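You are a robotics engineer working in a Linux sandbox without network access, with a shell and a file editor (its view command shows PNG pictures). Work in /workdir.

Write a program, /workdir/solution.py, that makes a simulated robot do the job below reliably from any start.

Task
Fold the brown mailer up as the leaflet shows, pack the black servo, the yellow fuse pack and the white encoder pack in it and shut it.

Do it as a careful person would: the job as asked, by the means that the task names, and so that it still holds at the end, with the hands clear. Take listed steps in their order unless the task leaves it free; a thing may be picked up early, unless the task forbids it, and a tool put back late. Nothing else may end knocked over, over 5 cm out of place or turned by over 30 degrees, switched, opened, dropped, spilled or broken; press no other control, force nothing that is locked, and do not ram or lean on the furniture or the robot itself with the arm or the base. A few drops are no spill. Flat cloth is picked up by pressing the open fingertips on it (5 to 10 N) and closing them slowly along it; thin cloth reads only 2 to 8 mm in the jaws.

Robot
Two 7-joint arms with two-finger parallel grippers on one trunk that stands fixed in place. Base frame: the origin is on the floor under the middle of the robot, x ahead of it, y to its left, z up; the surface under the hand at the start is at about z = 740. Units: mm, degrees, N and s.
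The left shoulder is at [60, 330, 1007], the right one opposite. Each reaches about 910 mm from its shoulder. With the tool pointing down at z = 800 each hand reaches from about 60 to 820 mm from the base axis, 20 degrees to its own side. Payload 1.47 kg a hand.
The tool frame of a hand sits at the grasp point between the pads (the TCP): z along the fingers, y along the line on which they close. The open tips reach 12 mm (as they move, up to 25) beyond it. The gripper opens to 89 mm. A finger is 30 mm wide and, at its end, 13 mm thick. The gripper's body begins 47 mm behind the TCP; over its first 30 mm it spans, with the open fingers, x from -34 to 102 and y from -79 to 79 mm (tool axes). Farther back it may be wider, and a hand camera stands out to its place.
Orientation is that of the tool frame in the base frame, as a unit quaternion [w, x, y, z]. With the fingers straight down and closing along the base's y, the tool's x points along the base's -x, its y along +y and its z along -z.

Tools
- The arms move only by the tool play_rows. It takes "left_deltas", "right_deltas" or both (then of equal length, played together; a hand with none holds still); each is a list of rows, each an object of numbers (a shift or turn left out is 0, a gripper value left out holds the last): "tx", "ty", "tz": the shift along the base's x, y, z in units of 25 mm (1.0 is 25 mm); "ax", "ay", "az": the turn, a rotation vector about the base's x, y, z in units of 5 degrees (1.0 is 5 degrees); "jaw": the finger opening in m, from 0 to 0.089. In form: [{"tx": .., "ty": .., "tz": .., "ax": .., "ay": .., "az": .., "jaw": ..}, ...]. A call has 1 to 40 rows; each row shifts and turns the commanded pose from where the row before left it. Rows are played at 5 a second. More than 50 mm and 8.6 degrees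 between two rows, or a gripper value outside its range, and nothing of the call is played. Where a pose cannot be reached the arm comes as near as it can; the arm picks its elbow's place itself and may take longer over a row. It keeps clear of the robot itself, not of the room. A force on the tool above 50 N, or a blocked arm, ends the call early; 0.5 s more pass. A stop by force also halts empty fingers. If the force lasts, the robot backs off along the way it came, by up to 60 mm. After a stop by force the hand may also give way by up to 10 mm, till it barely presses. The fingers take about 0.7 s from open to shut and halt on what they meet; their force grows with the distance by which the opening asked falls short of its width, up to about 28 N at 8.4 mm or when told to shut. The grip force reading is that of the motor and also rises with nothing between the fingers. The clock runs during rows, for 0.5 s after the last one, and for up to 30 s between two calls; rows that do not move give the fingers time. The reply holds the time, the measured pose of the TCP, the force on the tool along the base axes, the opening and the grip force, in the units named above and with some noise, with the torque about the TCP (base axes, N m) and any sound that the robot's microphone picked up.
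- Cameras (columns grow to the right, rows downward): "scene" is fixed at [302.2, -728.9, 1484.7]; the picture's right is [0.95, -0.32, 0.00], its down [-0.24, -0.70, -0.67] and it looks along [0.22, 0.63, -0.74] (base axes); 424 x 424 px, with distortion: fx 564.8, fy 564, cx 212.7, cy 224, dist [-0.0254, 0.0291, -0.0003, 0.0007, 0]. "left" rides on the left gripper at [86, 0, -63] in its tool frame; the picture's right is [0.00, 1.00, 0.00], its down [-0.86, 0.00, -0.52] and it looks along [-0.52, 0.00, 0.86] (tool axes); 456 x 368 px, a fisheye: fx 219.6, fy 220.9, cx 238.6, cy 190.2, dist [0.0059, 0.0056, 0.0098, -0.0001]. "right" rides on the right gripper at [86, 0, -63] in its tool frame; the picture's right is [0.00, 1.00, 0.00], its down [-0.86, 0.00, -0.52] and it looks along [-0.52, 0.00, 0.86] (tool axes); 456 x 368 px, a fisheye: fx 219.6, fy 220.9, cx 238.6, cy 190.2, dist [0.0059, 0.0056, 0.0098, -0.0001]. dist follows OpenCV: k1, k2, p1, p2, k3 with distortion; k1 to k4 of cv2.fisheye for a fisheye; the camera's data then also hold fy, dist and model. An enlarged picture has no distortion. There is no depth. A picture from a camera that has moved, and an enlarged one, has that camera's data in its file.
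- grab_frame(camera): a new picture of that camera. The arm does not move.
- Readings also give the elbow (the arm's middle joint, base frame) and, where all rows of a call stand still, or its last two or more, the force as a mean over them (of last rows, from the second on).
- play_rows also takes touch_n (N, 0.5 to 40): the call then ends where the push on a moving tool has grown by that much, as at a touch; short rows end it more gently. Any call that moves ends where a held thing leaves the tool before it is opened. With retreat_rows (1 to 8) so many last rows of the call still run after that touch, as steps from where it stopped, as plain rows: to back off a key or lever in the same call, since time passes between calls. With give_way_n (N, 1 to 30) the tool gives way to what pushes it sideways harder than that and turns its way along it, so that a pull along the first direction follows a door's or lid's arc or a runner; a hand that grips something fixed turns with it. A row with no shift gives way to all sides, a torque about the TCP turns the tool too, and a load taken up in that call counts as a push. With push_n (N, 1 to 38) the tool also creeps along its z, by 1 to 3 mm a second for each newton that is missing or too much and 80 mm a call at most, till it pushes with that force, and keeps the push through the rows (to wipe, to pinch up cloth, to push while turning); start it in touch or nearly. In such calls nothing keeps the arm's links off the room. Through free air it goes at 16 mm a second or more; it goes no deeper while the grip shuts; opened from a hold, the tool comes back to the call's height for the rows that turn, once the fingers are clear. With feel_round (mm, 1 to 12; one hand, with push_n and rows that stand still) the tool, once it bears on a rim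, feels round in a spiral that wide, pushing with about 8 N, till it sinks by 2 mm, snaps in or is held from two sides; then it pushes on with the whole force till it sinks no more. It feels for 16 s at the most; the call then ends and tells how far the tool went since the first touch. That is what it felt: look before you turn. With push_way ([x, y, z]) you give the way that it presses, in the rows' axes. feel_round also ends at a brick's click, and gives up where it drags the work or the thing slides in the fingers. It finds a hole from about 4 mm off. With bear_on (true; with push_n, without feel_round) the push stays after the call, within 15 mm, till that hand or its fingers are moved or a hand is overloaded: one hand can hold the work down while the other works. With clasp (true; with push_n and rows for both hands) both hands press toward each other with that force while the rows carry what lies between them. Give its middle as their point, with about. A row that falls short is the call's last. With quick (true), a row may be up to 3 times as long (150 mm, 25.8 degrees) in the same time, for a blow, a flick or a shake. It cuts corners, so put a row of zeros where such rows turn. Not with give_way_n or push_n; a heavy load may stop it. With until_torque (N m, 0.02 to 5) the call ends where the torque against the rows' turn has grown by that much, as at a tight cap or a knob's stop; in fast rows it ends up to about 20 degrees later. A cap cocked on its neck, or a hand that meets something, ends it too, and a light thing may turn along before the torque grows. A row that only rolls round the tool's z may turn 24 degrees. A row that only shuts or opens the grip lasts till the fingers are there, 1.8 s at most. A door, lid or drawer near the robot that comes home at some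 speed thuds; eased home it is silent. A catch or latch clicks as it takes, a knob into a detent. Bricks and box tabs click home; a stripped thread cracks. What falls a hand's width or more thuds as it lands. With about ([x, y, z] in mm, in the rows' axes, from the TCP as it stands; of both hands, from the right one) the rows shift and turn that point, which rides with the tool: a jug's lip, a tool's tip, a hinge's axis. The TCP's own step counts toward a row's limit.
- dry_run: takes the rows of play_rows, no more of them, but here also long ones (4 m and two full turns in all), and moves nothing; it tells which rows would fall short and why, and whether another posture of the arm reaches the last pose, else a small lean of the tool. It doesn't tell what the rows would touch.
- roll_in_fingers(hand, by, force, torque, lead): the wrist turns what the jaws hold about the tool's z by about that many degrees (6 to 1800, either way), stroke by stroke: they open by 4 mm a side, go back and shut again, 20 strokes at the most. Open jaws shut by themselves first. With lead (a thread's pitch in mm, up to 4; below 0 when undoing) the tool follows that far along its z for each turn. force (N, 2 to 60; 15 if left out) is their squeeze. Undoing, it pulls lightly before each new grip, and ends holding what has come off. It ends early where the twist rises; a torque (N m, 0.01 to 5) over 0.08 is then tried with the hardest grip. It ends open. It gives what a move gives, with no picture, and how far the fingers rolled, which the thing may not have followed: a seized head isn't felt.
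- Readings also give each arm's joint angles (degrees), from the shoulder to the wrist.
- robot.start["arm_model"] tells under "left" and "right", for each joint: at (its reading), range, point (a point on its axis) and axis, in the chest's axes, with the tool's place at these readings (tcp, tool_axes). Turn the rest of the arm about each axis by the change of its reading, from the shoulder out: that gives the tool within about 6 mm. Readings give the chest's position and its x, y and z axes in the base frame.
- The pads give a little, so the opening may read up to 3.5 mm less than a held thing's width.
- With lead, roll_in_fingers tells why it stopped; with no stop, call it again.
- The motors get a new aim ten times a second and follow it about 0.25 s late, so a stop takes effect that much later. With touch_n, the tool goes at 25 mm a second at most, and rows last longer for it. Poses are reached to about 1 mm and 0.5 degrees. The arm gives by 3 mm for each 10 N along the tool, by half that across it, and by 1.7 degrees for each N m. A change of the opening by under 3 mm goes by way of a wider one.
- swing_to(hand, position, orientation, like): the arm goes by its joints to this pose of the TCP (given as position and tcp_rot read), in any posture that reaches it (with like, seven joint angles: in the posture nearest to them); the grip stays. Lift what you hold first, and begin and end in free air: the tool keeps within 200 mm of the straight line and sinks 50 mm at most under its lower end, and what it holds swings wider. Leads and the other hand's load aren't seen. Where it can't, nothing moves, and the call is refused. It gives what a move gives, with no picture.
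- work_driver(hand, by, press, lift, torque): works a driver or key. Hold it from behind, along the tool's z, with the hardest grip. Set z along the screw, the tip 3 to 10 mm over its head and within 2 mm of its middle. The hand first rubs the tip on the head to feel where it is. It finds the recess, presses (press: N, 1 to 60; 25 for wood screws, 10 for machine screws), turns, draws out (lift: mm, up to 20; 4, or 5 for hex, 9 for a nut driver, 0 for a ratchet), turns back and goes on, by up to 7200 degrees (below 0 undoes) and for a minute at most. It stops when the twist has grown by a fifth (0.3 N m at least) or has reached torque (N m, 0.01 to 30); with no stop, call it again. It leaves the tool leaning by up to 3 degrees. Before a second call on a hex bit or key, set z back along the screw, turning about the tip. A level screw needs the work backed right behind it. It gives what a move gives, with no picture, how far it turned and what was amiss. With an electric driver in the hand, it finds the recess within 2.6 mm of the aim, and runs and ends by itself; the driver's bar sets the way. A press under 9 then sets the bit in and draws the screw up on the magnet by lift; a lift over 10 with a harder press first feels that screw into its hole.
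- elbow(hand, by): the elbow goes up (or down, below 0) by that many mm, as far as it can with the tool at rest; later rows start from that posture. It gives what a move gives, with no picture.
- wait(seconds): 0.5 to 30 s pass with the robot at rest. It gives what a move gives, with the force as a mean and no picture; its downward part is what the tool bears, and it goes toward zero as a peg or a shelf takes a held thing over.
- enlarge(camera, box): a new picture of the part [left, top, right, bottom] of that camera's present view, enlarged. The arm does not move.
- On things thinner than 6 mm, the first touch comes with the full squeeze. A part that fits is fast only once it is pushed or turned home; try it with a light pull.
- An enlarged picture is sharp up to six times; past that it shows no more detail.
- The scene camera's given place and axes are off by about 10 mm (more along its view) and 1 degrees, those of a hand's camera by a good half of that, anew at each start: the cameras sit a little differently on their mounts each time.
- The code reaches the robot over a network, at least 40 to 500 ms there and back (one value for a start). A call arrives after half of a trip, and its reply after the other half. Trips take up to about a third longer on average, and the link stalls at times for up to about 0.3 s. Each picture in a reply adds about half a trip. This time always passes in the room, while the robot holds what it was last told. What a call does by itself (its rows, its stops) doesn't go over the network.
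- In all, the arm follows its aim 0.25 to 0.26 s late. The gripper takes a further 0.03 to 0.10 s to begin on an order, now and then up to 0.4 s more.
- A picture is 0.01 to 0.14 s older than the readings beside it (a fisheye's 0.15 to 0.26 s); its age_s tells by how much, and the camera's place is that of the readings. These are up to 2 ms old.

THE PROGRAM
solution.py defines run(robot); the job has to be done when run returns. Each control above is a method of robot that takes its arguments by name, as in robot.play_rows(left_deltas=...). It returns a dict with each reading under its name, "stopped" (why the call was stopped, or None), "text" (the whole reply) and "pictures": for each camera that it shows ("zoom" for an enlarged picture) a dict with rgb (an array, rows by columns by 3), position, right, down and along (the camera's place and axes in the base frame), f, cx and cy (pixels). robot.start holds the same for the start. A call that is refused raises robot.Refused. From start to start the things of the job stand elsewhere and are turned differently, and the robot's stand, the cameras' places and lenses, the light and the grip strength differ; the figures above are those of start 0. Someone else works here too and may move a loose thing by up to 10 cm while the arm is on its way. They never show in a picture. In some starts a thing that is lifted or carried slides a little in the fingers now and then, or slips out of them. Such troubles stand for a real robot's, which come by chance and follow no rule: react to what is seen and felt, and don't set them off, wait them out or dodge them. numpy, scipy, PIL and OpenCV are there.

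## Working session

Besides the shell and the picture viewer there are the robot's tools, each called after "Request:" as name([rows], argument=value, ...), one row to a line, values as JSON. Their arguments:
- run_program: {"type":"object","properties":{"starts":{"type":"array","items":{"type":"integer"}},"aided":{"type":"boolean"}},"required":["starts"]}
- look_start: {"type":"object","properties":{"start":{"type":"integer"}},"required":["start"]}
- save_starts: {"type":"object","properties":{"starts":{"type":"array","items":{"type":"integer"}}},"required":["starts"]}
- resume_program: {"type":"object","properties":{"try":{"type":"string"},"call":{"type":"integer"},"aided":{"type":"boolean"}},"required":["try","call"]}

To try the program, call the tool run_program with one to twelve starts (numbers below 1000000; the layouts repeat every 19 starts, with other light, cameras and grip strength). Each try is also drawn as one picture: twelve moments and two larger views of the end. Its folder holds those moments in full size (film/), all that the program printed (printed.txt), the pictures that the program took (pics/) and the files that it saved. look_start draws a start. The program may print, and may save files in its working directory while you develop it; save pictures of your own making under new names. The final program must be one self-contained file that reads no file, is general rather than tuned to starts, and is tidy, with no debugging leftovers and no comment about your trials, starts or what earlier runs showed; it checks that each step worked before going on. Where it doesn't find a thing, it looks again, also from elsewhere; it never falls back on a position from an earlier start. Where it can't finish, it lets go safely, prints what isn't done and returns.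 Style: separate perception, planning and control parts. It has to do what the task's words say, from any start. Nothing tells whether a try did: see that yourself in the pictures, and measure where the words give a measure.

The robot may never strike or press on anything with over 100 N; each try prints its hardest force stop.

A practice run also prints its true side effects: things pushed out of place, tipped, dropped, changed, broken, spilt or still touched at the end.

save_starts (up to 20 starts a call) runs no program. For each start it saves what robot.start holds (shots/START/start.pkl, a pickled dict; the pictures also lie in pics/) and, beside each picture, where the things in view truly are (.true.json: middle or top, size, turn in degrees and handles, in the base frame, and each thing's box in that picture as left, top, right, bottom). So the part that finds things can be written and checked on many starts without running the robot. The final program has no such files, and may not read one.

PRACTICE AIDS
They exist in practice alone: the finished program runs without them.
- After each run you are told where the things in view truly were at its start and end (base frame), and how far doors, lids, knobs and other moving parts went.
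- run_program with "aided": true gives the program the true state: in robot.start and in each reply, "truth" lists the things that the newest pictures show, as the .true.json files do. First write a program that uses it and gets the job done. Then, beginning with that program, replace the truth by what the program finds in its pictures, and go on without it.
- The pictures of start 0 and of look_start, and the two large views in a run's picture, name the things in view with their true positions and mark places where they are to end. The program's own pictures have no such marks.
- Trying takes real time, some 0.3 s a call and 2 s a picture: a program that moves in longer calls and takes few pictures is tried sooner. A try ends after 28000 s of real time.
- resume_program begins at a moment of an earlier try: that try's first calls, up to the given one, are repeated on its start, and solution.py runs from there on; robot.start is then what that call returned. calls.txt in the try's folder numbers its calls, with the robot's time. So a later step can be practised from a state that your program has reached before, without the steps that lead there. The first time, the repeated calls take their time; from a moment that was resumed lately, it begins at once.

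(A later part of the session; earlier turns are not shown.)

Request:
run_program(starts=[2,3,5,7,8,11,15,16,18,4,6,10], aided=true)

```text
start 2: the program ran to its end; ended at 765 s after 417 calls; force stops 0; side effects: none; picture: runs/056_start2/film.png
truly, at the start (base frame, mm): brown mailer middle [370.0, 71.0, 741.0], turned -95.0 degrees; black servo middle [630.0, 319.0, 750.0], turned 90.0 degrees; brown mailer inside top [374.0, 71.0, 743.0], turned -95.0 degrees; yellow fuse pack middle [548.0, 302.0, 748.0], turned 38.0 degrees; white encoder pack middle [505.0, -306.0, 749.0], turned -89.0 degrees; brown mailer right back ear middle [446.0, -46.0, 741.0], turned to 0.0 degrees (shut 90.0, open 0.0); brown mailer right inner wall middle [352.0, -117.0, 741.0], turned to 0.0 degrees (shut 90.0, open 0.0); brown mailer right wall top middle [355.0, -83.0, 741.0], turned to 0.0 degrees (shut 90.0, open 0.0); brown mailer right outer wall middle [358.0, -48.0, 741.0], turned to -0.0 degrees (shut 90.0, open 0.0); brown mailer right lid wing middle [534.0, -45.0, 741.0], turned to 0.0 degrees (shut 90.0, open 0.0); brown mailer left inner wall middle [387.0, 260.0, 741.0], turned to 0.0 degrees (shut 90.0, open 0.0); brown mailer left wall top middle [384.0, 226.0, 741.0], turned to 0.0 degrees (shut 90.0, open 0.0); brown mailer back wall middle [458.0, 63.0, 741.0], turned to -0.0 degrees (shut 90.0, open 0.0); brown mailer right front ear middle [273.0, -30.0, 741.0], turned to -0.0 degrees (shut 90.0, open 0.0); brown mailer lid middle [543.0, 55.0, 741.0], turned to -0.0 degrees (shut 90.0, open 0.0); brown mailer left back ear middle [466.0, 173.0, 741.0], turned to 0.0 degrees (shut 90.0, open 0.0)
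truly, at the end (base frame, mm): brown mailer middle [484.0, -2.0, 741.0], turned -92.0 degrees; brown mailer right wall top middle [481.0, -87.0, 805.0], turned to 84.0 degrees (shut 90.0, open 0.0); brown mailer left wall top middle [487.0, 83.0, 805.0], turned to 83.8 degrees (shut 90.0, open 0.0); brown mailer right front ear middle [446.0, -86.0, 774.0], turned to 89.5 degrees (shut 90.0, open 0.0); brown mailer left front ear middle [452.0, 84.0, 774.0], turned to 89.5 degrees (shut 90.0, open 0.0); brown mailer right lid wing middle [486.0, -78.0, 783.0], turned to 92.5 degrees (shut 90.0, open 0.0); brown mailer left lid wing middle [491.0, 73.0, 783.0], turned to 94.3 degrees (shut 90.0, open 0.0); brown mailer right outer wall middle [481.0, -90.0, 773.0], turned to 89.5 degrees (shut 90.0, open 0.0); brown mailer right inner wall middle [481.0, -83.0, 774.0], turned to 95.4 degrees (shut 90.0, open 0.0); brown mailer left outer wall middle [487.0, 87.0, 773.0], turned to 89.5 degrees (shut 90.0, open 0.0); brown mailer left inner wall middle [486.0, 80.0, 774.0], turned to 95.5 degrees (shut 90.0, open 0.0); brown mailer lid middle [489.0, -2.0, 806.0], turned to 92.1 degrees (shut 90.0, open 0.0); brown mailer tuck flap middle [432.0, 0.0, 780.0], turned to 86.0 degrees (shut 90.0, open 0.0); brown mailer front wall middle [424.0, 0.0, 772.0], turned to 83.5 degrees (shut 90.0, open 0.0); brown mailer back wall middle [542.0, -4.0, 773.0], turned to 86.3 degrees (shut 90.0, open 0.0)
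truly, parts that move: brown mailer right back ear turns from 90 (shut) to 0 (open) degrees: 0 at the start, -1.1 to 162.1 on the way, 89.5 at the end; brown mailer right inner wall turns from 90 (shut) to 0 (open) degrees: 0 at the start, 0 to 108.7 on the way, 95.4 at the end; brown mailer right wall top turns from 90 (shut) to 0 (open) degrees: 0 at the start, 0 to 98.6 on the way, 84 at the end; brown mailer right outer wall turns from 90 (shut) to 0 (open) degrees: -0 at the start, -0.1 to 90.4 on the way, 89.5 at the end; brown mailer right lid wing turns from 90 (shut) to 0 (open) degrees: 0 at the start, 0 to 163.5 on the way, 92.5 at the end; brown mailer left inner wall turns from 90 (shut) to 0 (open) degrees: 0 at the start, -0.3 to 109.1 on the way, 95.5 at the end; brown mailer left wall top turns from 90 (shut) to 0 (open) degrees: 0 at the start, -0.3 to 97.7 on the way, 83.8 at the end; brown mailer back wall turns from 90 (shut) to 0 (open) degrees: -0 at the start, -0 to 88.2 on the way, 86.3 at the end
The mailer is folded, packed and shut.

start 3: the program ran to its end; ended at 986 s after 522 calls; force stops 0; side effects: none; picture: runs/056_start3/film.png
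truly, at the start (base frame, mm): brown mailer middle [464.0, -23.0, 741.0], turned -121.0 degrees; black servo middle [431.0, 192.0, 750.0], turned 79.0 degrees; brown mailer inside top [467.0, -25.0, 743.0], turned -121.0 degrees; yellow fuse pack middle [533.0, 248.0, 748.0], turned -68.0 degrees; white encoder pack middle [472.0, -480.0, 749.0], turned 12.0 degrees; brown mailer left front ear middle [445.0, 116.0, 741.0], turned to -0.0 degrees (shut 90.0, open 0.0); brown mailer left outer wall middle [525.0, 80.0, 741.0], turned to -0.0 degrees (shut 90.0, open 0.0); brown mailer left wall top middle [543.0, 110.0, 741.0], turned to 0.0 degrees (shut 90.0, open 0.0); brown mailer left inner wall middle [560.0, 140.0, 741.0], turned to 0.0 degrees (shut 90.0, open 0.0); brown mailer front wall middle [388.0, 22.0, 741.0], turned to 0.0 degrees (shut 90.0, open 0.0); brown mailer right inner wall middle [367.0, -186.0, 741.0], turned to 0.0 degrees (shut 90.0, open 0.0); brown mailer right wall top middle [385.0, -156.0, 741.0], turned to 0.0 degrees (shut 90.0, open 0.0); brown mailer left back ear middle [594.0, 27.0, 741.0], turned to 0.0 degrees (shut 90.0, open 0.0); brown mailer right outer wall middle [402.0, -126.0, 741.0], turned to -0.0 degrees (shut 90.0, open 0.0); brown mailer right back ear middle [482.0, -162.0, 741.0], turned to 0.0 degrees (shut 90.0, open 0.0); brown mailer back wall middle [540.0, -68.0, 741.0], turned to -0.0 degrees (shut 90.0, open 0.0)
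truly, at the end (base frame, mm): brown mailer middle [470.0, -24.0, 741.0], turned -91.0 degrees; brown mailer right wall top middle [468.0, -109.0, 805.0], turned to 86.0 degrees (shut 90.0, open 0.0); brown mailer left wall top middle [472.0, 62.0, 805.0], turned to 86.5 degrees (shut 90.0, open 0.0); brown mailer right front ear middle [434.0, -108.0, 774.0], turned to 89.5 degrees (shut 90.0, open 0.0); brown mailer left front ear middle [438.0, 62.0, 774.0], turned to 89.5 degrees (shut 90.0, open 0.0); brown mailer right lid wing middle [473.0, -100.0, 783.0], turned to 91.6 degrees (shut 90.0, open 0.0); brown mailer left lid wing middle [476.0, 53.0, 783.0], turned to 91.1 degrees (shut 90.0, open 0.0); brown mailer right outer wall middle [468.0, -112.0, 773.0], turned to 89.5 degrees (shut 90.0, open 0.0); brown mailer right inner wall middle [469.0, -105.0, 774.0], turned to 93.3 degrees (shut 90.0, open 0.0); brown mailer left outer wall middle [473.0, 65.0, 773.0], turned to 89.5 degrees (shut 90.0, open 0.0); brown mailer left inner wall middle [472.0, 58.0, 774.0], turned to 92.8 degrees (shut 90.0, open 0.0); brown mailer lid middle [476.0, -24.0, 806.0], turned to 91.2 degrees (shut 90.0, open 0.0); brown mailer tuck flap middle [419.0, -22.0, 781.0], turned to 86.8 degrees (shut 90.0, open 0.0); brown mailer front wall middle [411.0, -22.0, 773.0], turned to 83.8 degrees (shut 90.0, open 0.0); brown mailer back wall middle [529.0, -25.0, 773.0], turned to 86.7 degrees (shut 90.0, open 0.0)
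truly, parts that move: brown mailer left front ear turns from 90 (shut) to 0 (open) degrees: -0 at the start, -30.3 to 166.5 on the way, 89.5 at the end; brown mailer left outer wall turns from 90 (shut) to 0 (open) degrees: -0 at the start, -0 to 90.5 on the way, 89.5 at the end; brown mailer left wall top turns from 90 (shut) to 0 (open) degrees: 0 at the start, -0.3 to 98.5 on the way, 86.5 at the end; brown mailer left inner wall turns from 90 (shut) to 0 (open) degrees: 0 at the start, 0 to 109.4 on the way, 92.8 at the end; brown mailer front wall turns from 90 (shut) to 0 (open) degrees: 0 at the start, 0 to 147.7 on the way, 83.8 at the end; brown mailer right inner wall turns from 90 (shut) to 0 (open) degrees: 0 at the start, -0.2 to 109.4 on the way, 93.3 at the end; brown mailer right wall top turns from 90 (shut) to 0 (open) degrees: 0 at the start, 0 to 98.6 on the way, 86 at the end; brown mailer left back ear turns from 90 (shut) to 0 (open) degrees: 0 at the start, -1.4 to 164.9 on the way, 89.5 at the end
Setback while trying to make room for the blank: stopped in row 7 (left hand): the held thing left the tool; the commanded pose is now the measured one
Setback while trying to crease the back wall: the blank doesn't follow the hands
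The mailer is folded, packed and shut.

start 5: the program ran to its end; ended at 785 s after 445 calls; force stops 0; side effects: none; picture: runs/056_start5/film.png
truly, at the start (base frame, mm): brown mailer middle [486.0, -107.0, 741.0], turned -77.0 degrees; black servo middle [406.0, 130.0, 750.0], turned -164.0 degrees; brown mailer inside top [490.0, -106.0, 743.0], turned -77.0 degrees; yellow fuse pack middle [581.0, 128.0, 748.0], turned 176.0 degrees; white encoder pack middle [612.0, -467.0, 749.0], turned 2.0 degrees; brown mailer right front ear middle [425.0, -233.0, 741.0], turned to -0.0 degrees (shut 90.0, open 0.0); brown mailer right outer wall middle [512.0, -224.0, 741.0], turned to -0.0 degrees (shut 90.0, open 0.0); brown mailer right wall top middle [520.0, -258.0, 741.0], turned to 0.0 degrees (shut 90.0, open 0.0); brown mailer right inner wall middle [527.0, -291.0, 741.0], turned to 0.0 degrees (shut 90.0, open 0.0); brown mailer front wall middle [400.0, -126.0, 741.0], turned to 0.0 degrees (shut 90.0, open 0.0); brown mailer left inner wall middle [444.0, 78.0, 741.0], turned to 0.0 degrees (shut 90.0, open 0.0); brown mailer right back ear middle [595.0, -195.0, 741.0], turned to 0.0 degrees (shut 90.0, open 0.0); brown mailer left wall top middle [452.0, 45.0, 741.0], turned to 0.0 degrees (shut 90.0, open 0.0); brown mailer left front ear middle [377.0, -18.0, 741.0], turned to -0.0 degrees (shut 90.0, open 0.0); brown mailer left outer wall middle [460.0, 11.0, 741.0], turned to -0.0 degrees (shut 90.0, open 0.0); brown mailer back wall middle [572.0, -87.0, 741.0], turned to -0.0 degrees (shut 90.0, open 0.0)
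truly, at the end (base frame, mm): brown mailer middle [478.0, -21.0, 741.0], turned -91.0 degrees; black servo middle [477.0, -70.0, 753.0], turned 179.0 degrees; brown mailer right wall top middle [477.0, -106.0, 805.0], turned to 84.1 degrees (shut 90.0, open 0.0); brown mailer left wall top middle [479.0, 65.0, 805.0], turned to 82.5 degrees (shut 90.0, open 0.0); brown mailer right front ear middle [442.0, -105.0, 774.0], turned to 89.5 degrees (shut 90.0, open 0.0); brown mailer left front ear middle [445.0, 65.0, 774.0], turned to 89.5 degrees (shut 90.0, open 0.0); brown mailer right lid wing middle [482.0, -98.0, 782.0], turned to 89.2 degrees (shut 90.0, open 0.0); brown mailer left lid wing middle [484.0, 55.0, 782.0], turned to 92.3 degrees (shut 90.0, open 0.0); brown mailer right outer wall middle [477.0, -109.0, 773.0], turned to 89.5 degrees (shut 90.0, open 0.0); brown mailer right inner wall middle [477.0, -102.0, 774.0], turned to 95.2 degrees (shut 90.0, open 0.0); brown mailer left outer wall middle [479.0, 68.0, 773.0], turned to 89.6 degrees (shut 90.0, open 0.0); brown mailer left inner wall middle [479.0, 61.0, 774.0], turned to 96.8 degrees (shut 90.0, open 0.0); brown mailer lid middle [484.0, -21.0, 806.0], turned to 93.0 degrees (shut 90.0, open 0.0); brown mailer tuck flap middle [427.0, -20.0, 779.0], turned to 85.3 degrees (shut 90.0, open 0.0); brown mailer front wall middle [419.0, -20.0, 773.0], turned to 85.0 degrees (shut 90.0, open 0.0); brown mailer back wall middle [537.0, -22.0, 773.0], turned to 85.6 degrees (shut 90.0, open 0.0)
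truly, parts that move: brown mailer right front ear turns from 90 (shut) to 0 (open) degrees: -0 at the start, -27.9 to 164.5 on the way, 89.5 at the end; brown mailer right outer wall turns from 90 (shut) to 0 (open) degrees: -0 at the start, -0 to 90.5 on the way, 89.5 at the end; brown mailer right wall top turns from 90 (shut) to 0 (open) degrees: 0 at the start, 0 to 98.5 on the way, 84.1 at the end; brown mailer right inner wall turns from 90 (shut) to 0 (open) degrees: 0 at the start, -0.2 to 109 on the way, 95.2 at the end; brown mailer front wall turns from 90 (shut) to 0 (open) degrees: 0 at the start, 0 to 147 on the way, 85 at the end; brown mailer left inner wall turns from 90 (shut) to 0 (open) degrees: 0 at the start, 0 to 108.5 on the way, 96.8 at the end; brown mailer right back ear turns from 90 (shut) to 0 (open) degrees: 0 at the start, 0 to 162.5 on the way, 89.5 at the end; brown mailer left wall top turns from 90 (shut) to 0 (open) degrees: 0 at the start, -0.3 to 98.3 on the way, 82.5 at the end
The mailer is folded, packed and shut.

start 7: the program ran to its end; ended at 974 s after 468 calls; force stops 0; side effects: none; picture: runs/056_start7/film.png
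truly, at the start (base frame, mm): brown mailer middle [554.0, -49.0, 741.0], turned -102.0 degrees; black servo middle [540.0, 223.0, 750.0], turned -98.0 degrees; brown mailer inside top [558.0, -50.0, 743.0], turned -102.0 degrees; yellow fuse pack middle [662.0, 222.0, 748.0], turned 168.0 degrees; white encoder pack middle [507.0, -340.0, 749.0], turned -96.0 degrees; brown mailer right inner wall middle [515.0, -234.0, 741.0], turned to 0.0 degrees (shut 90.0, open 0.0); brown mailer right wall top middle [522.0, -201.0, 741.0], turned to 0.0 degrees (shut 90.0, open 0.0); brown mailer right outer wall middle [529.0, -166.0, 741.0], turned to -0.0 degrees (shut 90.0, open 0.0); brown mailer right back ear middle [616.0, -174.0, 741.0], turned to 0.0 degrees (shut 90.0, open 0.0); brown mailer left front ear middle [492.0, 76.0, 741.0], turned to -0.0 degrees (shut 90.0, open 0.0); brown mailer left inner wall middle [593.0, 136.0, 741.0], turned to 0.0 degrees (shut 90.0, open 0.0); brown mailer right lid wing middle [705.0, -183.0, 741.0], turned to 0.0 degrees (shut 90.0, open 0.0); brown mailer left wall top middle [586.0, 103.0, 741.0], turned to 0.0 degrees (shut 90.0, open 0.0); brown mailer right front ear middle [447.0, -139.0, 741.0], turned to -0.0 degrees (shut 90.0, open 0.0); brown mailer left outer wall middle [579.0, 68.0, 741.0], turned to -0.0 degrees (shut 90.0, open 0.0); brown mailer back wall middle [640.0, -67.0, 741.0], turned to -0.0 degrees (shut 90.0, open 0.0)
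truly, at the end (base frame, mm): brown mailer middle [517.0, -23.0, 741.0], turned -92.0 degrees; black servo middle [518.0, -65.0, 753.0], turned 175.0 degrees; white encoder pack middle [497.0, 6.0, 752.0], turned 88.0 degrees; brown mailer left lid wing middle [538.0, 52.0, 845.0], turned to 93.7 degrees (shut 90.0, open 0.0); brown mailer left back ear middle [555.0, 61.0, 774.0], turned to 89.5 degrees (shut 90.0, open 0.0); brown mailer left wall top middle [521.0, 63.0, 805.0], turned to 83.1 degrees (shut 90.0, open 0.0); brown mailer left outer wall middle [521.0, 66.0, 773.0], turned to 89.6 degrees (shut 90.0, open 0.0); brown mailer left inner wall middle [521.0, 59.0, 774.0], turned to 96.2 degrees (shut 90.0, open 0.0); brown mailer lid middle [556.0, -24.0, 855.0], turned to 28.6 degrees (shut 90.0, open 0.0); brown mailer back wall middle [576.0, -25.0, 773.0], turned to 85.4 degrees (shut 90.0, open 0.0); brown mailer tuck flap middle [506.0, -22.0, 905.0], turned to 63.9 degrees (shut 90.0, open 0.0); brown mailer front wall middle [458.0, -20.0, 773.0], turned to 85.3 degrees (shut 90.0, open 0.0); brown mailer right lid wing middle [532.0, -101.0, 845.0], turned to 88.5 degrees (shut 90.0, open 0.0); brown mailer right wall top middle [514.0, -108.0, 805.0], turned to 81.0 degrees (shut 90.0, open 0.0); brown mailer right inner wall middle [514.0, -104.0, 775.0], turned to 98.3 degrees (shut 90.0, open 0.0); mailer leaflet middle [1003.0, -51.0, 873.0], turned -87.0 degrees
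truly, parts that move: brown mailer right inner wall turns from 90 (shut) to 0 (open) degrees: 0 at the start, 0 to 108.9 on the way, 98.3 at the end; brown mailer right wall top turns from 90 (shut) to 0 (open) degrees: 0 at the start, 0 to 95.9 on the way, 81 at the end; brown mailer right outer wall turns from 90 (shut) to 0 (open) degrees: -0 at the start, -0 to 90.4 on the way, 89.6 at the end; brown mailer right back ear turns from 90 (shut) to 0 (open) degrees: 0 at the start, 0 to 159.6 on the way, 89.5 at the end; brown mailer left front ear turns from 90 (shut) to 0 (open) degrees: -0 at the start, -19.6 to 168.4 on the way, 89.5 at the end; brown mailer left inner wall turns from 90 (shut) to 0 (open) degrees: 0 at the start, 0 to 108.7 on the way, 96.2 at the end; brown mailer right lid wing turns from 90 (shut) to 0 (open) degrees: 0 at the start, 0 to 160.8 on the way, 88.5 at the end; brown mailer left wall top turns from 90 (shut) to 0 (open) degrees: 0 at the start, -0.2 to 98.2 on the way, 83.1 at the end
Setback while trying to shut the lid: the left hand fell short
The left hand isn't clear: the left hand fell short
Setback while trying to shut the lid: the left hand fell short
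The left hand isn't clear: the left hand fell short
Setback while trying to shut the lid: the left hand fell short
The left hand isn't clear: the left hand fell short
Setback while trying to shut the lid: the left hand fell short
The left hand isn't clear: the left hand fell short
The left hand isn't clear: the left hand fell short
Stopped: couldn't shut the lid. Not done: shut the lid

start 8: the program ran to its end; ended at 860 s after 439 calls; force stops 0; side effects: none; picture: runs/056_start8/film.png
truly, at the start (base frame, mm): brown mailer middle [518.0, -137.0, 741.0], turned -65.0 degrees; black servo middle [680.0, 66.0, 751.0], turned 44.0 degrees; brown mailer inside top [522.0, -135.0, 743.0], turned -65.0 degrees; yellow fuse pack middle [745.0, 184.0, 748.0], turned 179.0 degrees; white encoder pack middle [541.0, -477.0, 749.0], turned 97.0 degrees; brown mailer front wall middle [439.0, -174.0, 741.0], turned to -0.0 degrees (shut 90.0, open 0.0); brown mailer right front ear middle [486.0, -273.0, 741.0], turned to -0.0 degrees (shut 90.0, open 0.0); brown mailer left front ear middle [393.0, -74.0, 741.0], turned to -0.0 degrees (shut 90.0, open 0.0); brown mailer right outer wall middle [569.0, -245.0, 741.0], turned to -0.0 degrees (shut 90.0, open 0.0); brown mailer right wall top middle [584.0, -277.0, 741.0], turned to 0.0 degrees (shut 90.0, open 0.0); brown mailer right inner wall middle [598.0, -308.0, 741.0], turned to 0.0 degrees (shut 90.0, open 0.0); brown mailer left outer wall middle [468.0, -28.0, 741.0], turned to -0.0 degrees (shut 90.0, open 0.0); brown mailer back wall middle [598.0, -99.0, 741.0], turned to -0.0 degrees (shut 90.0, open 0.0); brown mailer right back ear middle [643.0, -200.0, 741.0], turned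 to 0.0 degrees (shut 90.0, open 0.0); brown mailer left wall top middle [453.0, 4.0, 741.0], turned to 0.0 degrees (shut 90.0, open 0.0); brown mailer left inner wall middle [438.0, 35.0, 741.0], turned to 0.0 degrees (shut 90.0, open 0.0)
truly, at the end (base frame, mm): brown mailer middle [495.0, -15.0, 741.0], turned -92.0 degrees; black servo middle [499.0, -57.0, 753.0], turned -4.0 degrees; brown mailer right wall top middle [492.0, -100.0, 805.0], turned to 83.7 degrees (shut 90.0, open 0.0); brown mailer left wall top middle [499.0, 70.0, 805.0], turned to 83.9 degrees (shut 90.0, open 0.0); brown mailer right front ear middle [458.0, -99.0, 774.0], turned to 89.5 degrees (shut 90.0, open 0.0); brown mailer left front ear middle [465.0, 72.0, 774.0], turned to 89.5 degrees (shut 90.0, open 0.0); brown mailer right lid wing middle [496.0, -92.0, 784.0], turned to 90.8 degrees (shut 90.0, open 0.0); brown mailer left lid wing middle [502.0, 61.0, 784.0], turned to 92.8 degrees (shut 90.0, open 0.0); brown mailer right outer wall middle [492.0, -103.0, 773.0], turned to 89.5 degrees (shut 90.0, open 0.0); brown mailer right inner wall middle [492.0, -96.0, 774.0], turned to 95.6 degrees (shut 90.0, open 0.0); brown mailer left outer wall middle [499.0, 74.0, 773.0], turned to 89.5 degrees (shut 90.0, open 0.0); brown mailer left inner wall middle [499.0, 66.0, 774.0], turned to 95.4 degrees (shut 90.0, open 0.0); brown mailer lid middle [501.0, -15.0, 807.0], turned to 90.4 degrees (shut 90.0, open 0.0); brown mailer tuck flap middle [444.0, -13.0, 782.0], turned to 87.6 degrees (shut 90.0, open 0.0); brown mailer front wall middle [436.0, -12.0, 773.0], turned to 84.8 degrees (shut 90.0, open 0.0); brown mailer back wall middle [554.0, -17.0, 773.0], turned to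 86.7 degrees (shut 90.0, open 0.0)
truly, parts that move: brown mailer front wall turns from 90 (shut) to 0 (open) degrees: -0 at the start, -0 to 146.2 on the way, 84.8 at the end; brown mailer right front ear turns from 90 (shut) to 0 (open) degrees: -0 at the start, -27.2 to 165 on the way, 89.5 at the end; brown mailer left front ear turns from 90 (shut) to 0 (open) degrees: -0 at the start, -27.2 to 163.7 on the way, 89.5 at the end; brown mailer right outer wall turns from 90 (shut) to 0 (open) degrees: -0 at the start, -0 to 90.4 on the way, 89.5 at the end; brown mailer right wall top turns from 90 (shut) to 0 (open) degrees: 0 at the start, 0 to 98.5 on the way, 83.7 at the end; brown mailer right inner wall turns from 90 (shut) to 0 (open) degrees: 0 at the start, -0.1 to 108.9 on the way, 95.6 at the end; brown mailer left outer wall turns from 90 (shut) to 0 (open) degrees: -0 at the start, -0 to 90.5 on the way, 89.5 at the end; brown mailer back wall turns from 90 (shut) to 0 (open) degrees: -0 at the start, -0 to 86.8 on the way, 86.7 at the end
Setback while trying to pack the yellow fuse pack: the left hand fell short
The left hand isn't clear: the left hand fell short
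The mailer is folded, packed and shut.

start 11: the program ran to its end; ended at 814 s after 467 calls; force stops 0; side effects: none; picture: runs/056_start11/film.png
truly, at the start (base frame, mm): brown mailer middle [412.0, -31.0, 741.0], turned -97.0 degrees; black servo middle [370.0, 215.0, 750.0], turned 97.0 degrees; brown mailer inside top [416.0, -32.0, 743.0], turned -97.0 degrees; yellow fuse pack middle [469.0, 246.0, 748.0], turned 25.0 degrees; white encoder pack middle [479.0, -317.0, 749.0], turned 18.0 degrees; brown mailer left inner wall middle [436.0, 156.0, 741.0], turned to 0.0 degrees (shut 90.0, open 0.0); brown mailer left wall top middle [432.0, 122.0, 741.0], turned to 0.0 degrees (shut 90.0, open 0.0); brown mailer left back ear middle [512.0, 67.0, 741.0], turned to 0.0 degrees (shut 90.0, open 0.0); brown mailer left outer wall middle [427.0, 88.0, 741.0], turned to -0.0 degrees (shut 90.0, open 0.0); brown mailer left lid wing middle [598.0, 46.0, 741.0], turned to 0.0 degrees (shut 90.0, open 0.0); brown mailer left front ear middle [340.0, 89.0, 741.0], turned to -0.0 degrees (shut 90.0, open 0.0); brown mailer right back ear middle [484.0, -151.0, 741.0], turned to 0.0 degrees (shut 90.0, open 0.0); brown mailer right outer wall middle [396.0, -150.0, 741.0], turned to -0.0 degrees (shut 90.0, open 0.0); brown mailer right wall top middle [392.0, -185.0, 741.0], turned to 0.0 degrees (shut 90.0, open 0.0); brown mailer right inner wall middle [388.0, -219.0, 741.0], turned to 0.0 degrees (shut 90.0, open 0.0); brown mailer back wall middle [499.0, -43.0, 741.0], turned to -0.0 degrees (shut 90.0, open 0.0)
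truly, at the end (base frame, mm): brown mailer middle [468.0, 0.0, 741.0], turned -94.0 degrees; brown mailer right wall top middle [463.0, -85.0, 805.0], turned to 84.1 degrees (shut 90.0, open 0.0); brown mailer left wall top middle [474.0, 85.0, 805.0], turned to 84.3 degrees (shut 90.0, open 0.0); brown mailer right front ear middle [428.0, -83.0, 774.0], turned to 89.5 degrees (shut 90.0, open 0.0); brown mailer left front ear middle [440.0, 87.0, 774.0], turned to 89.5 degrees (shut 90.0, open 0.0); brown mailer right lid wing middle [467.0, -78.0, 784.0], turned to 88.9 degrees (shut 90.0, open 0.0); brown mailer left lid wing middle [477.0, 75.0, 785.0], turned to 92.4 degrees (shut 90.0, open 0.0); brown mailer right outer wall middle [462.0, -89.0, 773.0], turned to 89.5 degrees (shut 90.0, open 0.0); brown mailer right inner wall middle [463.0, -82.0, 774.0], turned to 95.2 degrees (shut 90.0, open 0.0); brown mailer left outer wall middle [474.0, 88.0, 773.0], turned to 89.5 degrees (shut 90.0, open 0.0); brown mailer left inner wall middle [474.0, 81.0, 774.0], turned to 95.0 degrees (shut 90.0, open 0.0); brown mailer lid middle [474.0, -1.0, 808.0], turned to 90.1 degrees (shut 90.0, open 0.0); brown mailer tuck flap middle [417.0, 3.0, 783.0], turned to 87.6 degrees (shut 90.0, open 0.0); brown mailer front wall middle [409.0, 3.0, 773.0], turned to 84.8 degrees (shut 90.0, open 0.0); brown mailer back wall middle [527.0, -4.0, 773.0], turned to 86.4 degrees (shut 90.0, open 0.0); mailer leaflet middle [803.0, -53.0, 873.0], turned -92.0 degrees
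truly, parts that move: brown mailer left inner wall turns from 90 (shut) to 0 (open) degrees: 0 at the start, 0 to 109.1 on the way, 95 at the end; brown mailer left wall top turns from 90 (shut) to 0 (open) degrees: 0 at the start, -0.2 to 98 on the way, 84.3 at the end; brown mailer left back ear turns from 90 (shut) to 0 (open) degrees: 0 at the start, -1.3 to 166.7 on the way, 89.5 at the end; brown mailer left outer wall turns from 90 (shut) to 0 (open) degrees: -0 at the start, -0.1 to 90.6 on the way, 89.5 at the end; brown mailer left lid wing turns from 90 (shut) to 0 (open) degrees: 0 at the start, 0 to 163.7 on the way, 92.4 at the end; brown mailer left front ear turns from 90 (shut) to 0 (open) degrees: -0 at the start, -27.9 to 166 on the way, 89.5 at the end; brown mailer right back ear turns from 90 (shut) to 0 (open) degrees: 0 at the start, 0 to 161.6 on the way, 89.5 at the end; brown mailer right outer wall turns from 90 (shut) to 0 (open) degrees: -0 at the start, -0.1 to 90.5 on the way, 89.5 at the end
The mailer is folded, packed and shut.

start 15: the program ran to its end; ended at 877 s after 436 calls; force stops 0; side effects: none; picture: runs/056_start15/film.png
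truly, at the start (base frame, mm): brown mailer middle [501.0, -184.0, 741.0], turned -61.0 degrees; black servo middle [593.0, 147.0, 750.0], turned -179.0 degrees; brown mailer inside top [504.0, -182.0, 743.0], turned -61.0 degrees; yellow fuse pack middle [769.0, 83.0, 748.0], turned 81.0 degrees; white encoder pack middle [490.0, -406.0, 749.0], turned -22.0 degrees; brown mailer front wall middle [424.0, -226.0, 741.0], turned to 0.0 degrees (shut 90.0, open 0.0); brown mailer right front ear middle [478.0, -322.0, 741.0], turned to -0.0 degrees (shut 90.0, open 0.0); brown mailer right outer wall middle [559.0, -289.0, 741.0], turned to -0.0 degrees (shut 90.0, open 0.0); brown mailer left inner wall middle [409.0, -18.0, 741.0], turned to 0.0 degrees (shut 90.0, open 0.0); brown mailer right wall top middle [576.0, -319.0, 741.0], turned to 0.0 degrees (shut 90.0, open 0.0); brown mailer left front ear middle [372.0, -130.0, 741.0], turned to -0.0 degrees (shut 90.0, open 0.0); brown mailer left wall top middle [426.0, -48.0, 741.0], turned to 0.0 degrees (shut 90.0, open 0.0); brown mailer right inner wall middle [593.0, -349.0, 741.0], turned to 0.0 degrees (shut 90.0, open 0.0); brown mailer left back ear middle [523.0, -45.0, 741.0], turned to 0.0 degrees (shut 90.0, open 0.0); brown mailer back wall middle [578.0, -141.0, 741.0], turned to -0.0 degrees (shut 90.0, open 0.0); brown mailer left outer wall middle [442.0, -79.0, 741.0], turned to -0.0 degrees (shut 90.0, open 0.0)
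truly, at the end (base frame, mm): brown mailer middle [497.0, -42.0, 741.0], turned -90.0 degrees; brown mailer right wall top middle [496.0, -127.0, 805.0], turned to 84.4 degrees (shut 90.0, open 0.0); brown mailer left wall top middle [497.0, 44.0, 805.0], turned to 84.3 degrees (shut 90.0, open 0.0); brown mailer right front ear middle [461.0, -127.0, 774.0], turned to 89.5 degrees (shut 90.0, open 0.0); brown mailer left front ear middle [462.0, 44.0, 774.0], turned to 89.5 degrees (shut 90.0, open 0.0); brown mailer right lid wing middle [498.0, -118.0, 784.0], turned to 92.9 degrees (shut 90.0, open 0.0); brown mailer left lid wing middle [498.0, 34.0, 784.0], turned to 93.7 degrees (shut 90.0, open 0.0); brown mailer right outer wall middle [496.0, -130.0, 773.0], turned to 89.6 degrees (shut 90.0, open 0.0); brown mailer left outer wall middle [497.0, 47.0, 773.0], turned to 89.6 degrees (shut 90.0, open 0.0); brown mailer right inner wall middle [496.0, -123.0, 774.0], turned to 94.9 degrees (shut 90.0, open 0.0); brown mailer left inner wall middle [497.0, 40.0, 774.0], turned to 95.0 degrees (shut 90.0, open 0.0); brown mailer lid middle [500.0, -42.0, 807.0], turned to 88.3 degrees (shut 90.0, open 0.0); brown mailer tuck flap middle [443.0, -42.0, 782.0], turned to 89.6 degrees (shut 90.0, open 0.0); brown mailer front wall middle [437.0, -42.0, 772.0], turned to 83.6 degrees (shut 90.0, open 0.0); brown mailer back wall middle [554.0, -42.0, 773.0], turned to 88.7 degrees (shut 90.0, open 0.0)
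truly, parts that move: brown mailer front wall turns from 90 (shut) to 0 (open) degrees: 0 at the start, 0 to 144.8 on the way, 83.6 at the end; brown mailer right front ear turns from 90 (shut) to 0 (open) degrees: -0 at the start, -23 to 162.9 on the way, 89.5 at the end; brown mailer right outer wall turns from 90 (shut) to 0 (open) degrees: -0 at the start, -0 to 90.5 on the way, 89.6 at the end; brown mailer left inner wall turns from 90 (shut) to 0 (open) degrees: 0 at the start, 0 to 109.1 on the way, 95 at the end; brown mailer right wall top turns from 90 (shut) to 0 (open) degrees: 0 at the start, 0 to 98.7 on the way, 84.4 at the end; brown mailer left front ear turns from 90 (shut) to 0 (open) degrees: -0 at the start, -23 to 165.6 on the way, 89.5 at the end; brown mailer left wall top turns from 90 (shut) to 0 (open) degrees: 0 at the start, -0.3 to 98 on the way, 84.3 at the end; brown mailer right inner wall turns from 90 (shut) to 0 (open) degrees: 0 at the start, -0.1 to 108.6 on the way, 94.9 at the end
The mailer is folded, packed and shut.

start 16: the program ran to its end; ended at 870 s after 456 calls; force stops 0; side effects: none; picture: runs/056_start16/film.png
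truly, at the start (base frame, mm): brown mailer middle [470.0, -2.0, 741.0], turned -73.0 degrees; black servo middle [423.0, 255.0, 750.0], turned -151.0 degrees; brown mailer inside top [474.0, -1.0, 743.0], turned -73.0 degrees; yellow fuse pack middle [505.0, 242.0, 748.0], turned 174.0 degrees; white encoder pack middle [513.0, -372.0, 749.0], turned 179.0 degrees; brown mailer left inner wall middle [413.0, 179.0, 741.0], turned to 0.0 degrees (shut 90.0, open 0.0); brown mailer left wall top middle [424.0, 146.0, 741.0], turned to 0.0 degrees (shut 90.0, open 0.0); brown mailer right front ear middle [420.0, -133.0, 741.0], turned to -0.0 degrees (shut 90.0, open 0.0); brown mailer left outer wall middle [434.0, 113.0, 741.0], turned to -0.0 degrees (shut 90.0, open 0.0); brown mailer right wall top middle [516.0, -150.0, 741.0], turned to 0.0 degrees (shut 90.0, open 0.0); brown mailer right inner wall middle [527.0, -182.0, 741.0], turned to 0.0 degrees (shut 90.0, open 0.0); brown mailer right outer wall middle [506.0, -116.0, 741.0], turned to -0.0 degrees (shut 90.0, open 0.0); brown mailer left back ear middle [520.0, 129.0, 741.0], turned to 0.0 degrees (shut 90.0, open 0.0); brown mailer left front ear middle [354.0, 77.0, 741.0], turned to -0.0 degrees (shut 90.0, open 0.0); brown mailer front wall middle [386.0, -28.0, 741.0], turned to 0.0 degrees (shut 90.0, open 0.0); brown mailer right back ear middle [586.0, -81.0, 741.0], turned to 0.0 degrees (shut 90.0, open 0.0)
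truly, at the end (base frame, mm): brown mailer middle [486.0, -21.0, 741.0], turned -92.0 degrees; brown mailer right wall top middle [483.0, -106.0, 805.0], turned to 84.5 degrees (shut 90.0, open 0.0); brown mailer left wall top middle [490.0, 64.0, 805.0], turned to 84.0 degrees (shut 90.0, open 0.0); brown mailer right front ear middle [448.0, -104.0, 774.0], turned to 89.4 degrees (shut 90.0, open 0.0); brown mailer left front ear middle [455.0, 66.0, 774.0], turned to 89.4 degrees (shut 90.0, open 0.0); brown mailer right lid wing middle [488.0, -97.0, 783.0], turned to 91.8 degrees (shut 90.0, open 0.0); brown mailer left lid wing middle [495.0, 54.0, 783.0], turned to 94.0 degrees (shut 90.0, open 0.0); brown mailer right outer wall middle [483.0, -109.0, 773.0], turned to 89.5 degrees (shut 90.0, open 0.0); brown mailer right inner wall middle [483.0, -102.0, 774.0], turned to 94.8 degrees (shut 90.0, open 0.0); brown mailer left outer wall middle [490.0, 68.0, 773.0], turned to 89.5 degrees (shut 90.0, open 0.0); brown mailer left inner wall middle [490.0, 61.0, 774.0], turned to 95.4 degrees (shut 90.0, open 0.0); brown mailer lid middle [493.0, -21.0, 807.0], turned to 92.0 degrees (shut 90.0, open 0.0); brown mailer tuck flap middle [435.0, -19.0, 781.0], turned to 85.8 degrees (shut 90.0, open 0.0); brown mailer front wall middle [427.0, -18.0, 773.0], turned to 84.0 degrees (shut 90.0, open 0.0); brown mailer back wall middle [545.0, -23.0, 773.0], turned to 85.6 degrees (shut 90.0, open 0.0)
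truly, parts that move: brown mailer left inner wall turns from 90 (shut) to 0 (open) degrees: 0 at the start, 0 to 109.3 on the way, 95.4 at the end; brown mailer left wall top turns from 90 (shut) to 0 (open) degrees: 0 at the start, -0.2 to 98.4 on the way, 84 at the end; brown mailer right front ear turns from 90 (shut) to 0 (open) degrees: -0 at the start, -25.4 to 164.3 on the way, 89.4 at the end; brown mailer left outer wall turns from 90 (shut) to 0 (open) degrees: -0 at the start, -0.1 to 90.5 on the way, 89.5 at the end; brown mailer right wall top turns from 90 (shut) to 0 (open) degrees: 0 at the start, 0 to 98.5 on the way, 84.5 at the end; brown mailer right inner wall turns from 90 (shut) to 0 (open) degrees: 0 at the start, -0.2 to 108.9 on the way, 94.8 at the end; brown mailer right outer wall turns from 90 (shut) to 0 (open) degrees: -0 at the start, -0 to 90.5 on the way, 89.5 at the end; brown mailer left back ear turns from 90 (shut) to 0 (open) degrees: 0 at the start, -1.3 to 164.2 on the way, 89.5 at the end
The mailer is folded, packed and shut.

start 18: the program ran to its end; ended at 1019 s after 477 calls; force stops 0; side effects: none; picture: runs/056_start18/film.png
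truly, at the start (base frame, mm): brown mailer middle [527.0, -149.0, 741.0], turned -127.0 degrees; black servo middle [447.0, 171.0, 750.0], turned 180.0 degrees; brown mailer inside top [530.0, -151.0, 743.0], turned -127.0 degrees; yellow fuse pack middle [659.0, 92.0, 748.0], turned 120.0 degrees; white encoder pack middle [472.0, -446.0, 749.0], turned 170.0 degrees; brown mailer right back ear middle [530.0, -289.0, 741.0], turned to 0.0 degrees (shut 90.0, open 0.0); brown mailer right inner wall middle [413.0, -300.0, 741.0], turned to 0.0 degrees (shut 90.0, open 0.0); brown mailer right wall top middle [434.0, -273.0, 741.0], turned to 0.0 degrees (shut 90.0, open 0.0); brown mailer right outer wall middle [455.0, -245.0, 741.0], turned to -0.0 degrees (shut 90.0, open 0.0); brown mailer right lid wing middle [606.0, -334.0, 741.0], turned to 0.0 degrees (shut 90.0, open 0.0); brown mailer right front ear middle [392.0, -185.0, 741.0], turned to -0.0 degrees (shut 90.0, open 0.0); brown mailer back wall middle [597.0, -202.0, 741.0], turned to -0.0 degrees (shut 90.0, open 0.0); brown mailer lid middle [666.0, -254.0, 741.0], turned to -0.0 degrees (shut 90.0, open 0.0); brown mailer front wall middle [457.0, -96.0, 741.0], turned to 0.0 degrees (shut 90.0, open 0.0); brown mailer left front ear middle [524.0, -9.0, 741.0], turned to -0.0 degrees (shut 90.0, open 0.0); brown mailer tuck flap middle [732.0, -304.0, 741.0], turned to -0.0 degrees (shut 90.0, open 0.0)
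truly, at the end (base frame, mm): brown mailer middle [484.0, -26.0, 741.0], turned -90.0 degrees; brown mailer right wall top middle [484.0, -111.0, 805.0], turned to 82.9 degrees (shut 90.0, open 0.0); brown mailer left wall top middle [484.0, 59.0, 805.0], turned to 84.0 degrees (shut 90.0, open 0.0); brown mailer right front ear middle [450.0, -111.0, 773.0], turned to 89.5 degrees (shut 90.0, open 0.0); brown mailer left front ear middle [451.0, 59.0, 773.0], turned to 89.5 degrees (shut 90.0, open 0.0); brown mailer right lid wing middle [488.0, -101.0, 783.0], turned to 93.7 degrees (shut 90.0, open 0.0); brown mailer left lid wing middle [488.0, 49.0, 783.0], turned to 95.0 degrees (shut 90.0, open 0.0); brown mailer right outer wall middle [484.0, -114.0, 773.0], turned to 89.6 degrees (shut 90.0, open 0.0); brown mailer right inner wall middle [484.0, -107.0, 774.0], turned to 96.3 degrees (shut 90.0, open 0.0); brown mailer left outer wall middle [484.0, 63.0, 773.0], turned to 89.6 degrees (shut 90.0, open 0.0); brown mailer left inner wall middle [484.0, 55.0, 774.0], turned to 95.4 degrees (shut 90.0, open 0.0); brown mailer lid middle [489.0, -26.0, 806.0], turned to 91.2 degrees (shut 90.0, open 0.0); brown mailer tuck flap middle [432.0, -26.0, 780.0], turned to 87.4 degrees (shut 90.0, open 0.0); brown mailer front wall middle [426.0, -26.0, 773.0], turned to 86.6 degrees (shut 90.0, open 0.0); brown mailer back wall middle [542.0, -26.0, 773.0], turned to 87.0 degrees (shut 90.0, open 0.0)
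truly, parts that move: brown mailer right back ear turns from 90 (shut) to 0 (open) degrees: 0 at the start, 0 to 161.3 on the way, 89.5 at the end; brown mailer right inner wall turns from 90 (shut) to 0 (open) degrees: 0 at the start, -0.2 to 108.9 on the way, 96.3 at the end; brown mailer right wall top turns from 90 (shut) to 0 (open) degrees: 0 at the start, 0 to 98.7 on the way, 82.9 at the end; brown mailer right outer wall turns from 90 (shut) to 0 (open) degrees: -0 at the start, -0.1 to 90.5 on the way, 89.6 at the end; brown mailer right lid wing turns from 90 (shut) to 0 (open) degrees: 0 at the start, 0 to 166.6 on the way, 93.7 at the end; brown mailer right front ear turns from 90 (shut) to 0 (open) degrees: -0 at the start, -27.9 to 162.8 on the way, 89.5 at the end; brown mailer back wall turns from 90 (shut) to 0 (open) degrees: -0 at the start, -0 to 87.4 on the way, 87 at the end; brown mailer lid turns from 90 (shut) to 0 (open) degrees: -0 at the start, -1.1 to 91.2 on the way, 91.2 at the end
The mailer is folded, packed and shut.

start 4: the program ran to its end; ended at 782 s after 449 calls; force stops 0; side effects: none; picture: runs/056_start4/film.png
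truly, at the start (base frame, mm): brown mailer middle [559.0, -42.0, 741.0], turned -124.0 degrees; black servo middle [548.0, 271.0, 750.0], turned 51.0 degrees; brown mailer inside top [562.0, -44.0, 743.0], turned -124.0 degrees; yellow fuse pack middle [459.0, 298.0, 748.0], turned 174.0 degrees; white encoder pack middle [555.0, -302.0, 749.0], turned 59.0 degrees; brown mailer right wall top middle [472.0, -170.0, 741.0], turned to 0.0 degrees (shut 90.0, open 0.0); brown mailer right inner wall middle [453.0, -199.0, 741.0], turned to 0.0 degrees (shut 90.0, open 0.0); brown mailer right outer wall middle [491.0, -142.0, 741.0], turned to -0.0 degrees (shut 90.0, open 0.0); brown mailer right front ear middle [425.0, -85.0, 741.0], turned to -0.0 degrees (shut 90.0, open 0.0); brown mailer right back ear middle [569.0, -182.0, 741.0], turned to 0.0 degrees (shut 90.0, open 0.0); brown mailer front wall middle [486.0, 7.0, 741.0], turned to 0.0 degrees (shut 90.0, open 0.0); brown mailer left front ear middle [548.0, 97.0, 741.0], turned to -0.0 degrees (shut 90.0, open 0.0); brown mailer back wall middle [632.0, -91.0, 741.0], turned to -0.0 degrees (shut 90.0, open 0.0); brown mailer right lid wing middle [647.0, -223.0, 741.0], turned to 0.0 degrees (shut 90.0, open 0.0); brown mailer left outer wall middle [626.0, 57.0, 741.0], turned to -0.0 degrees (shut 90.0, open 0.0); brown mailer left wall top middle [645.0, 86.0, 741.0], turned to 0.0 degrees (shut 90.0, open 0.0)
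truly, at the end (base frame, mm): brown mailer middle [487.0, -17.0, 741.0], turned -90.0 degrees; brown mailer right wall top middle [487.0, -102.0, 805.0], turned to 83.9 degrees (shut 90.0, open 0.0); brown mailer left wall top middle [488.0, 69.0, 805.0], turned to 85.0 degrees (shut 90.0, open 0.0); brown mailer right front ear middle [452.0, -101.0, 774.0], turned to 89.5 degrees (shut 90.0, open 0.0); brown mailer left front ear middle [453.0, 69.0, 774.0], turned to 89.5 degrees (shut 90.0, open 0.0); brown mailer right lid wing middle [490.0, -93.0, 785.0], turned to 91.6 degrees (shut 90.0, open 0.0); brown mailer left lid wing middle [491.0, 59.0, 785.0], turned to 93.0 degrees (shut 90.0, open 0.0); brown mailer right outer wall middle [487.0, -105.0, 773.0], turned to 89.5 degrees (shut 90.0, open 0.0); brown mailer right inner wall middle [487.0, -98.0, 774.0], turned to 95.4 degrees (shut 90.0, open 0.0); brown mailer left outer wall middle [488.0, 72.0, 773.0], turned to 89.5 degrees (shut 90.0, open 0.0); brown mailer left inner wall middle [488.0, 65.0, 774.0], turned to 94.4 degrees (shut 90.0, open 0.0); brown mailer lid middle [493.0, -17.0, 808.0], turned to 89.6 degrees (shut 90.0, open 0.0); brown mailer tuck flap middle [435.0, -16.0, 784.0], turned to 87.8 degrees (shut 90.0, open 0.0); brown mailer front wall middle [427.0, -16.0, 772.0], turned to 83.5 degrees (shut 90.0, open 0.0); brown mailer back wall middle [546.0, -17.0, 773.0], turned to 86.7 degrees (shut 90.0, open 0.0)
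truly, parts that move: brown mailer right wall top turns from 90 (shut) to 0 (open) degrees: 0 at the start, 0 to 98.2 on the way, 83.9 at the end; brown mailer right inner wall turns from 90 (shut) to 0 (open) degrees: 0 at the start, -0.2 to 108.4 on the way, 95.4 at the end; brown mailer right outer wall turns from 90 (shut) to 0 (open) degrees: -0 at the start, -0.1 to 90.4 on the way, 89.5 at the end; brown mailer right front ear turns from 90 (shut) to 0 (open) degrees: -0 at the start, -25.9 to 163.2 on the way, 89.5 at the end; brown mailer right back ear turns from 90 (shut) to 0 (open) degrees: 0 at the start, 0 to 162 on the way, 89.5 at the end; brown mailer front wall turns from 90 (shut) to 0 (open) degrees: 0 at the start, 0 to 145.8 on the way, 83.5 at the end; brown mailer left front ear turns from 90 (shut) to 0 (open) degrees: -0 at the start, -25.9 to 167.3 on the way, 89.5 at the end; brown mailer back wall turns from 90 (shut) to 0 (open) degrees: -0 at the start, -0 to 87.7 on the way, 86.7 at the end
The mailer is folded, packed and shut.

start 6: the program ran to its end; ended at 831 s after 442 calls; force stops 0; side effects: none; picture: runs/056_start6/film.png
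truly, at the start (base frame, mm): brown mailer middle [514.0, -12.0, 741.0], turned -101.0 degrees; black servo middle [710.0, 186.0, 750.0], turned -64.0 degrees; brown mailer inside top [518.0, -13.0, 743.0], turned -101.0 degrees; yellow fuse pack middle [465.0, 246.0, 748.0], turned 150.0 degrees; white encoder pack middle [621.0, -316.0, 749.0], turned -107.0 degrees; brown mailer left front ear middle [450.0, 112.0, 741.0], turned to -0.0 degrees (shut 90.0, open 0.0); brown mailer right inner wall middle [477.0, -198.0, 741.0], turned to 0.0 degrees (shut 90.0, open 0.0); brown mailer right wall top middle [484.0, -164.0, 741.0], turned to 0.0 degrees (shut 90.0, open 0.0); brown mailer left wall top middle [544.0, 139.0, 741.0], turned to 0.0 degrees (shut 90.0, open 0.0); brown mailer left inner wall middle [551.0, 173.0, 741.0], turned to 0.0 degrees (shut 90.0, open 0.0); brown mailer left outer wall middle [537.0, 105.0, 741.0], turned to -0.0 degrees (shut 90.0, open 0.0); brown mailer right front ear middle [408.0, -103.0, 741.0], turned to -0.0 degrees (shut 90.0, open 0.0); brown mailer right outer wall middle [491.0, -130.0, 741.0], turned to -0.0 degrees (shut 90.0, open 0.0); brown mailer front wall middle [428.0, 5.0, 741.0], turned to 0.0 degrees (shut 90.0, open 0.0); brown mailer right back ear middle [577.0, -137.0, 741.0], turned to 0.0 degrees (shut 90.0, open 0.0); brown mailer left back ear middle [620.0, 78.0, 741.0], turned to 0.0 degrees (shut 90.0, open 0.0)
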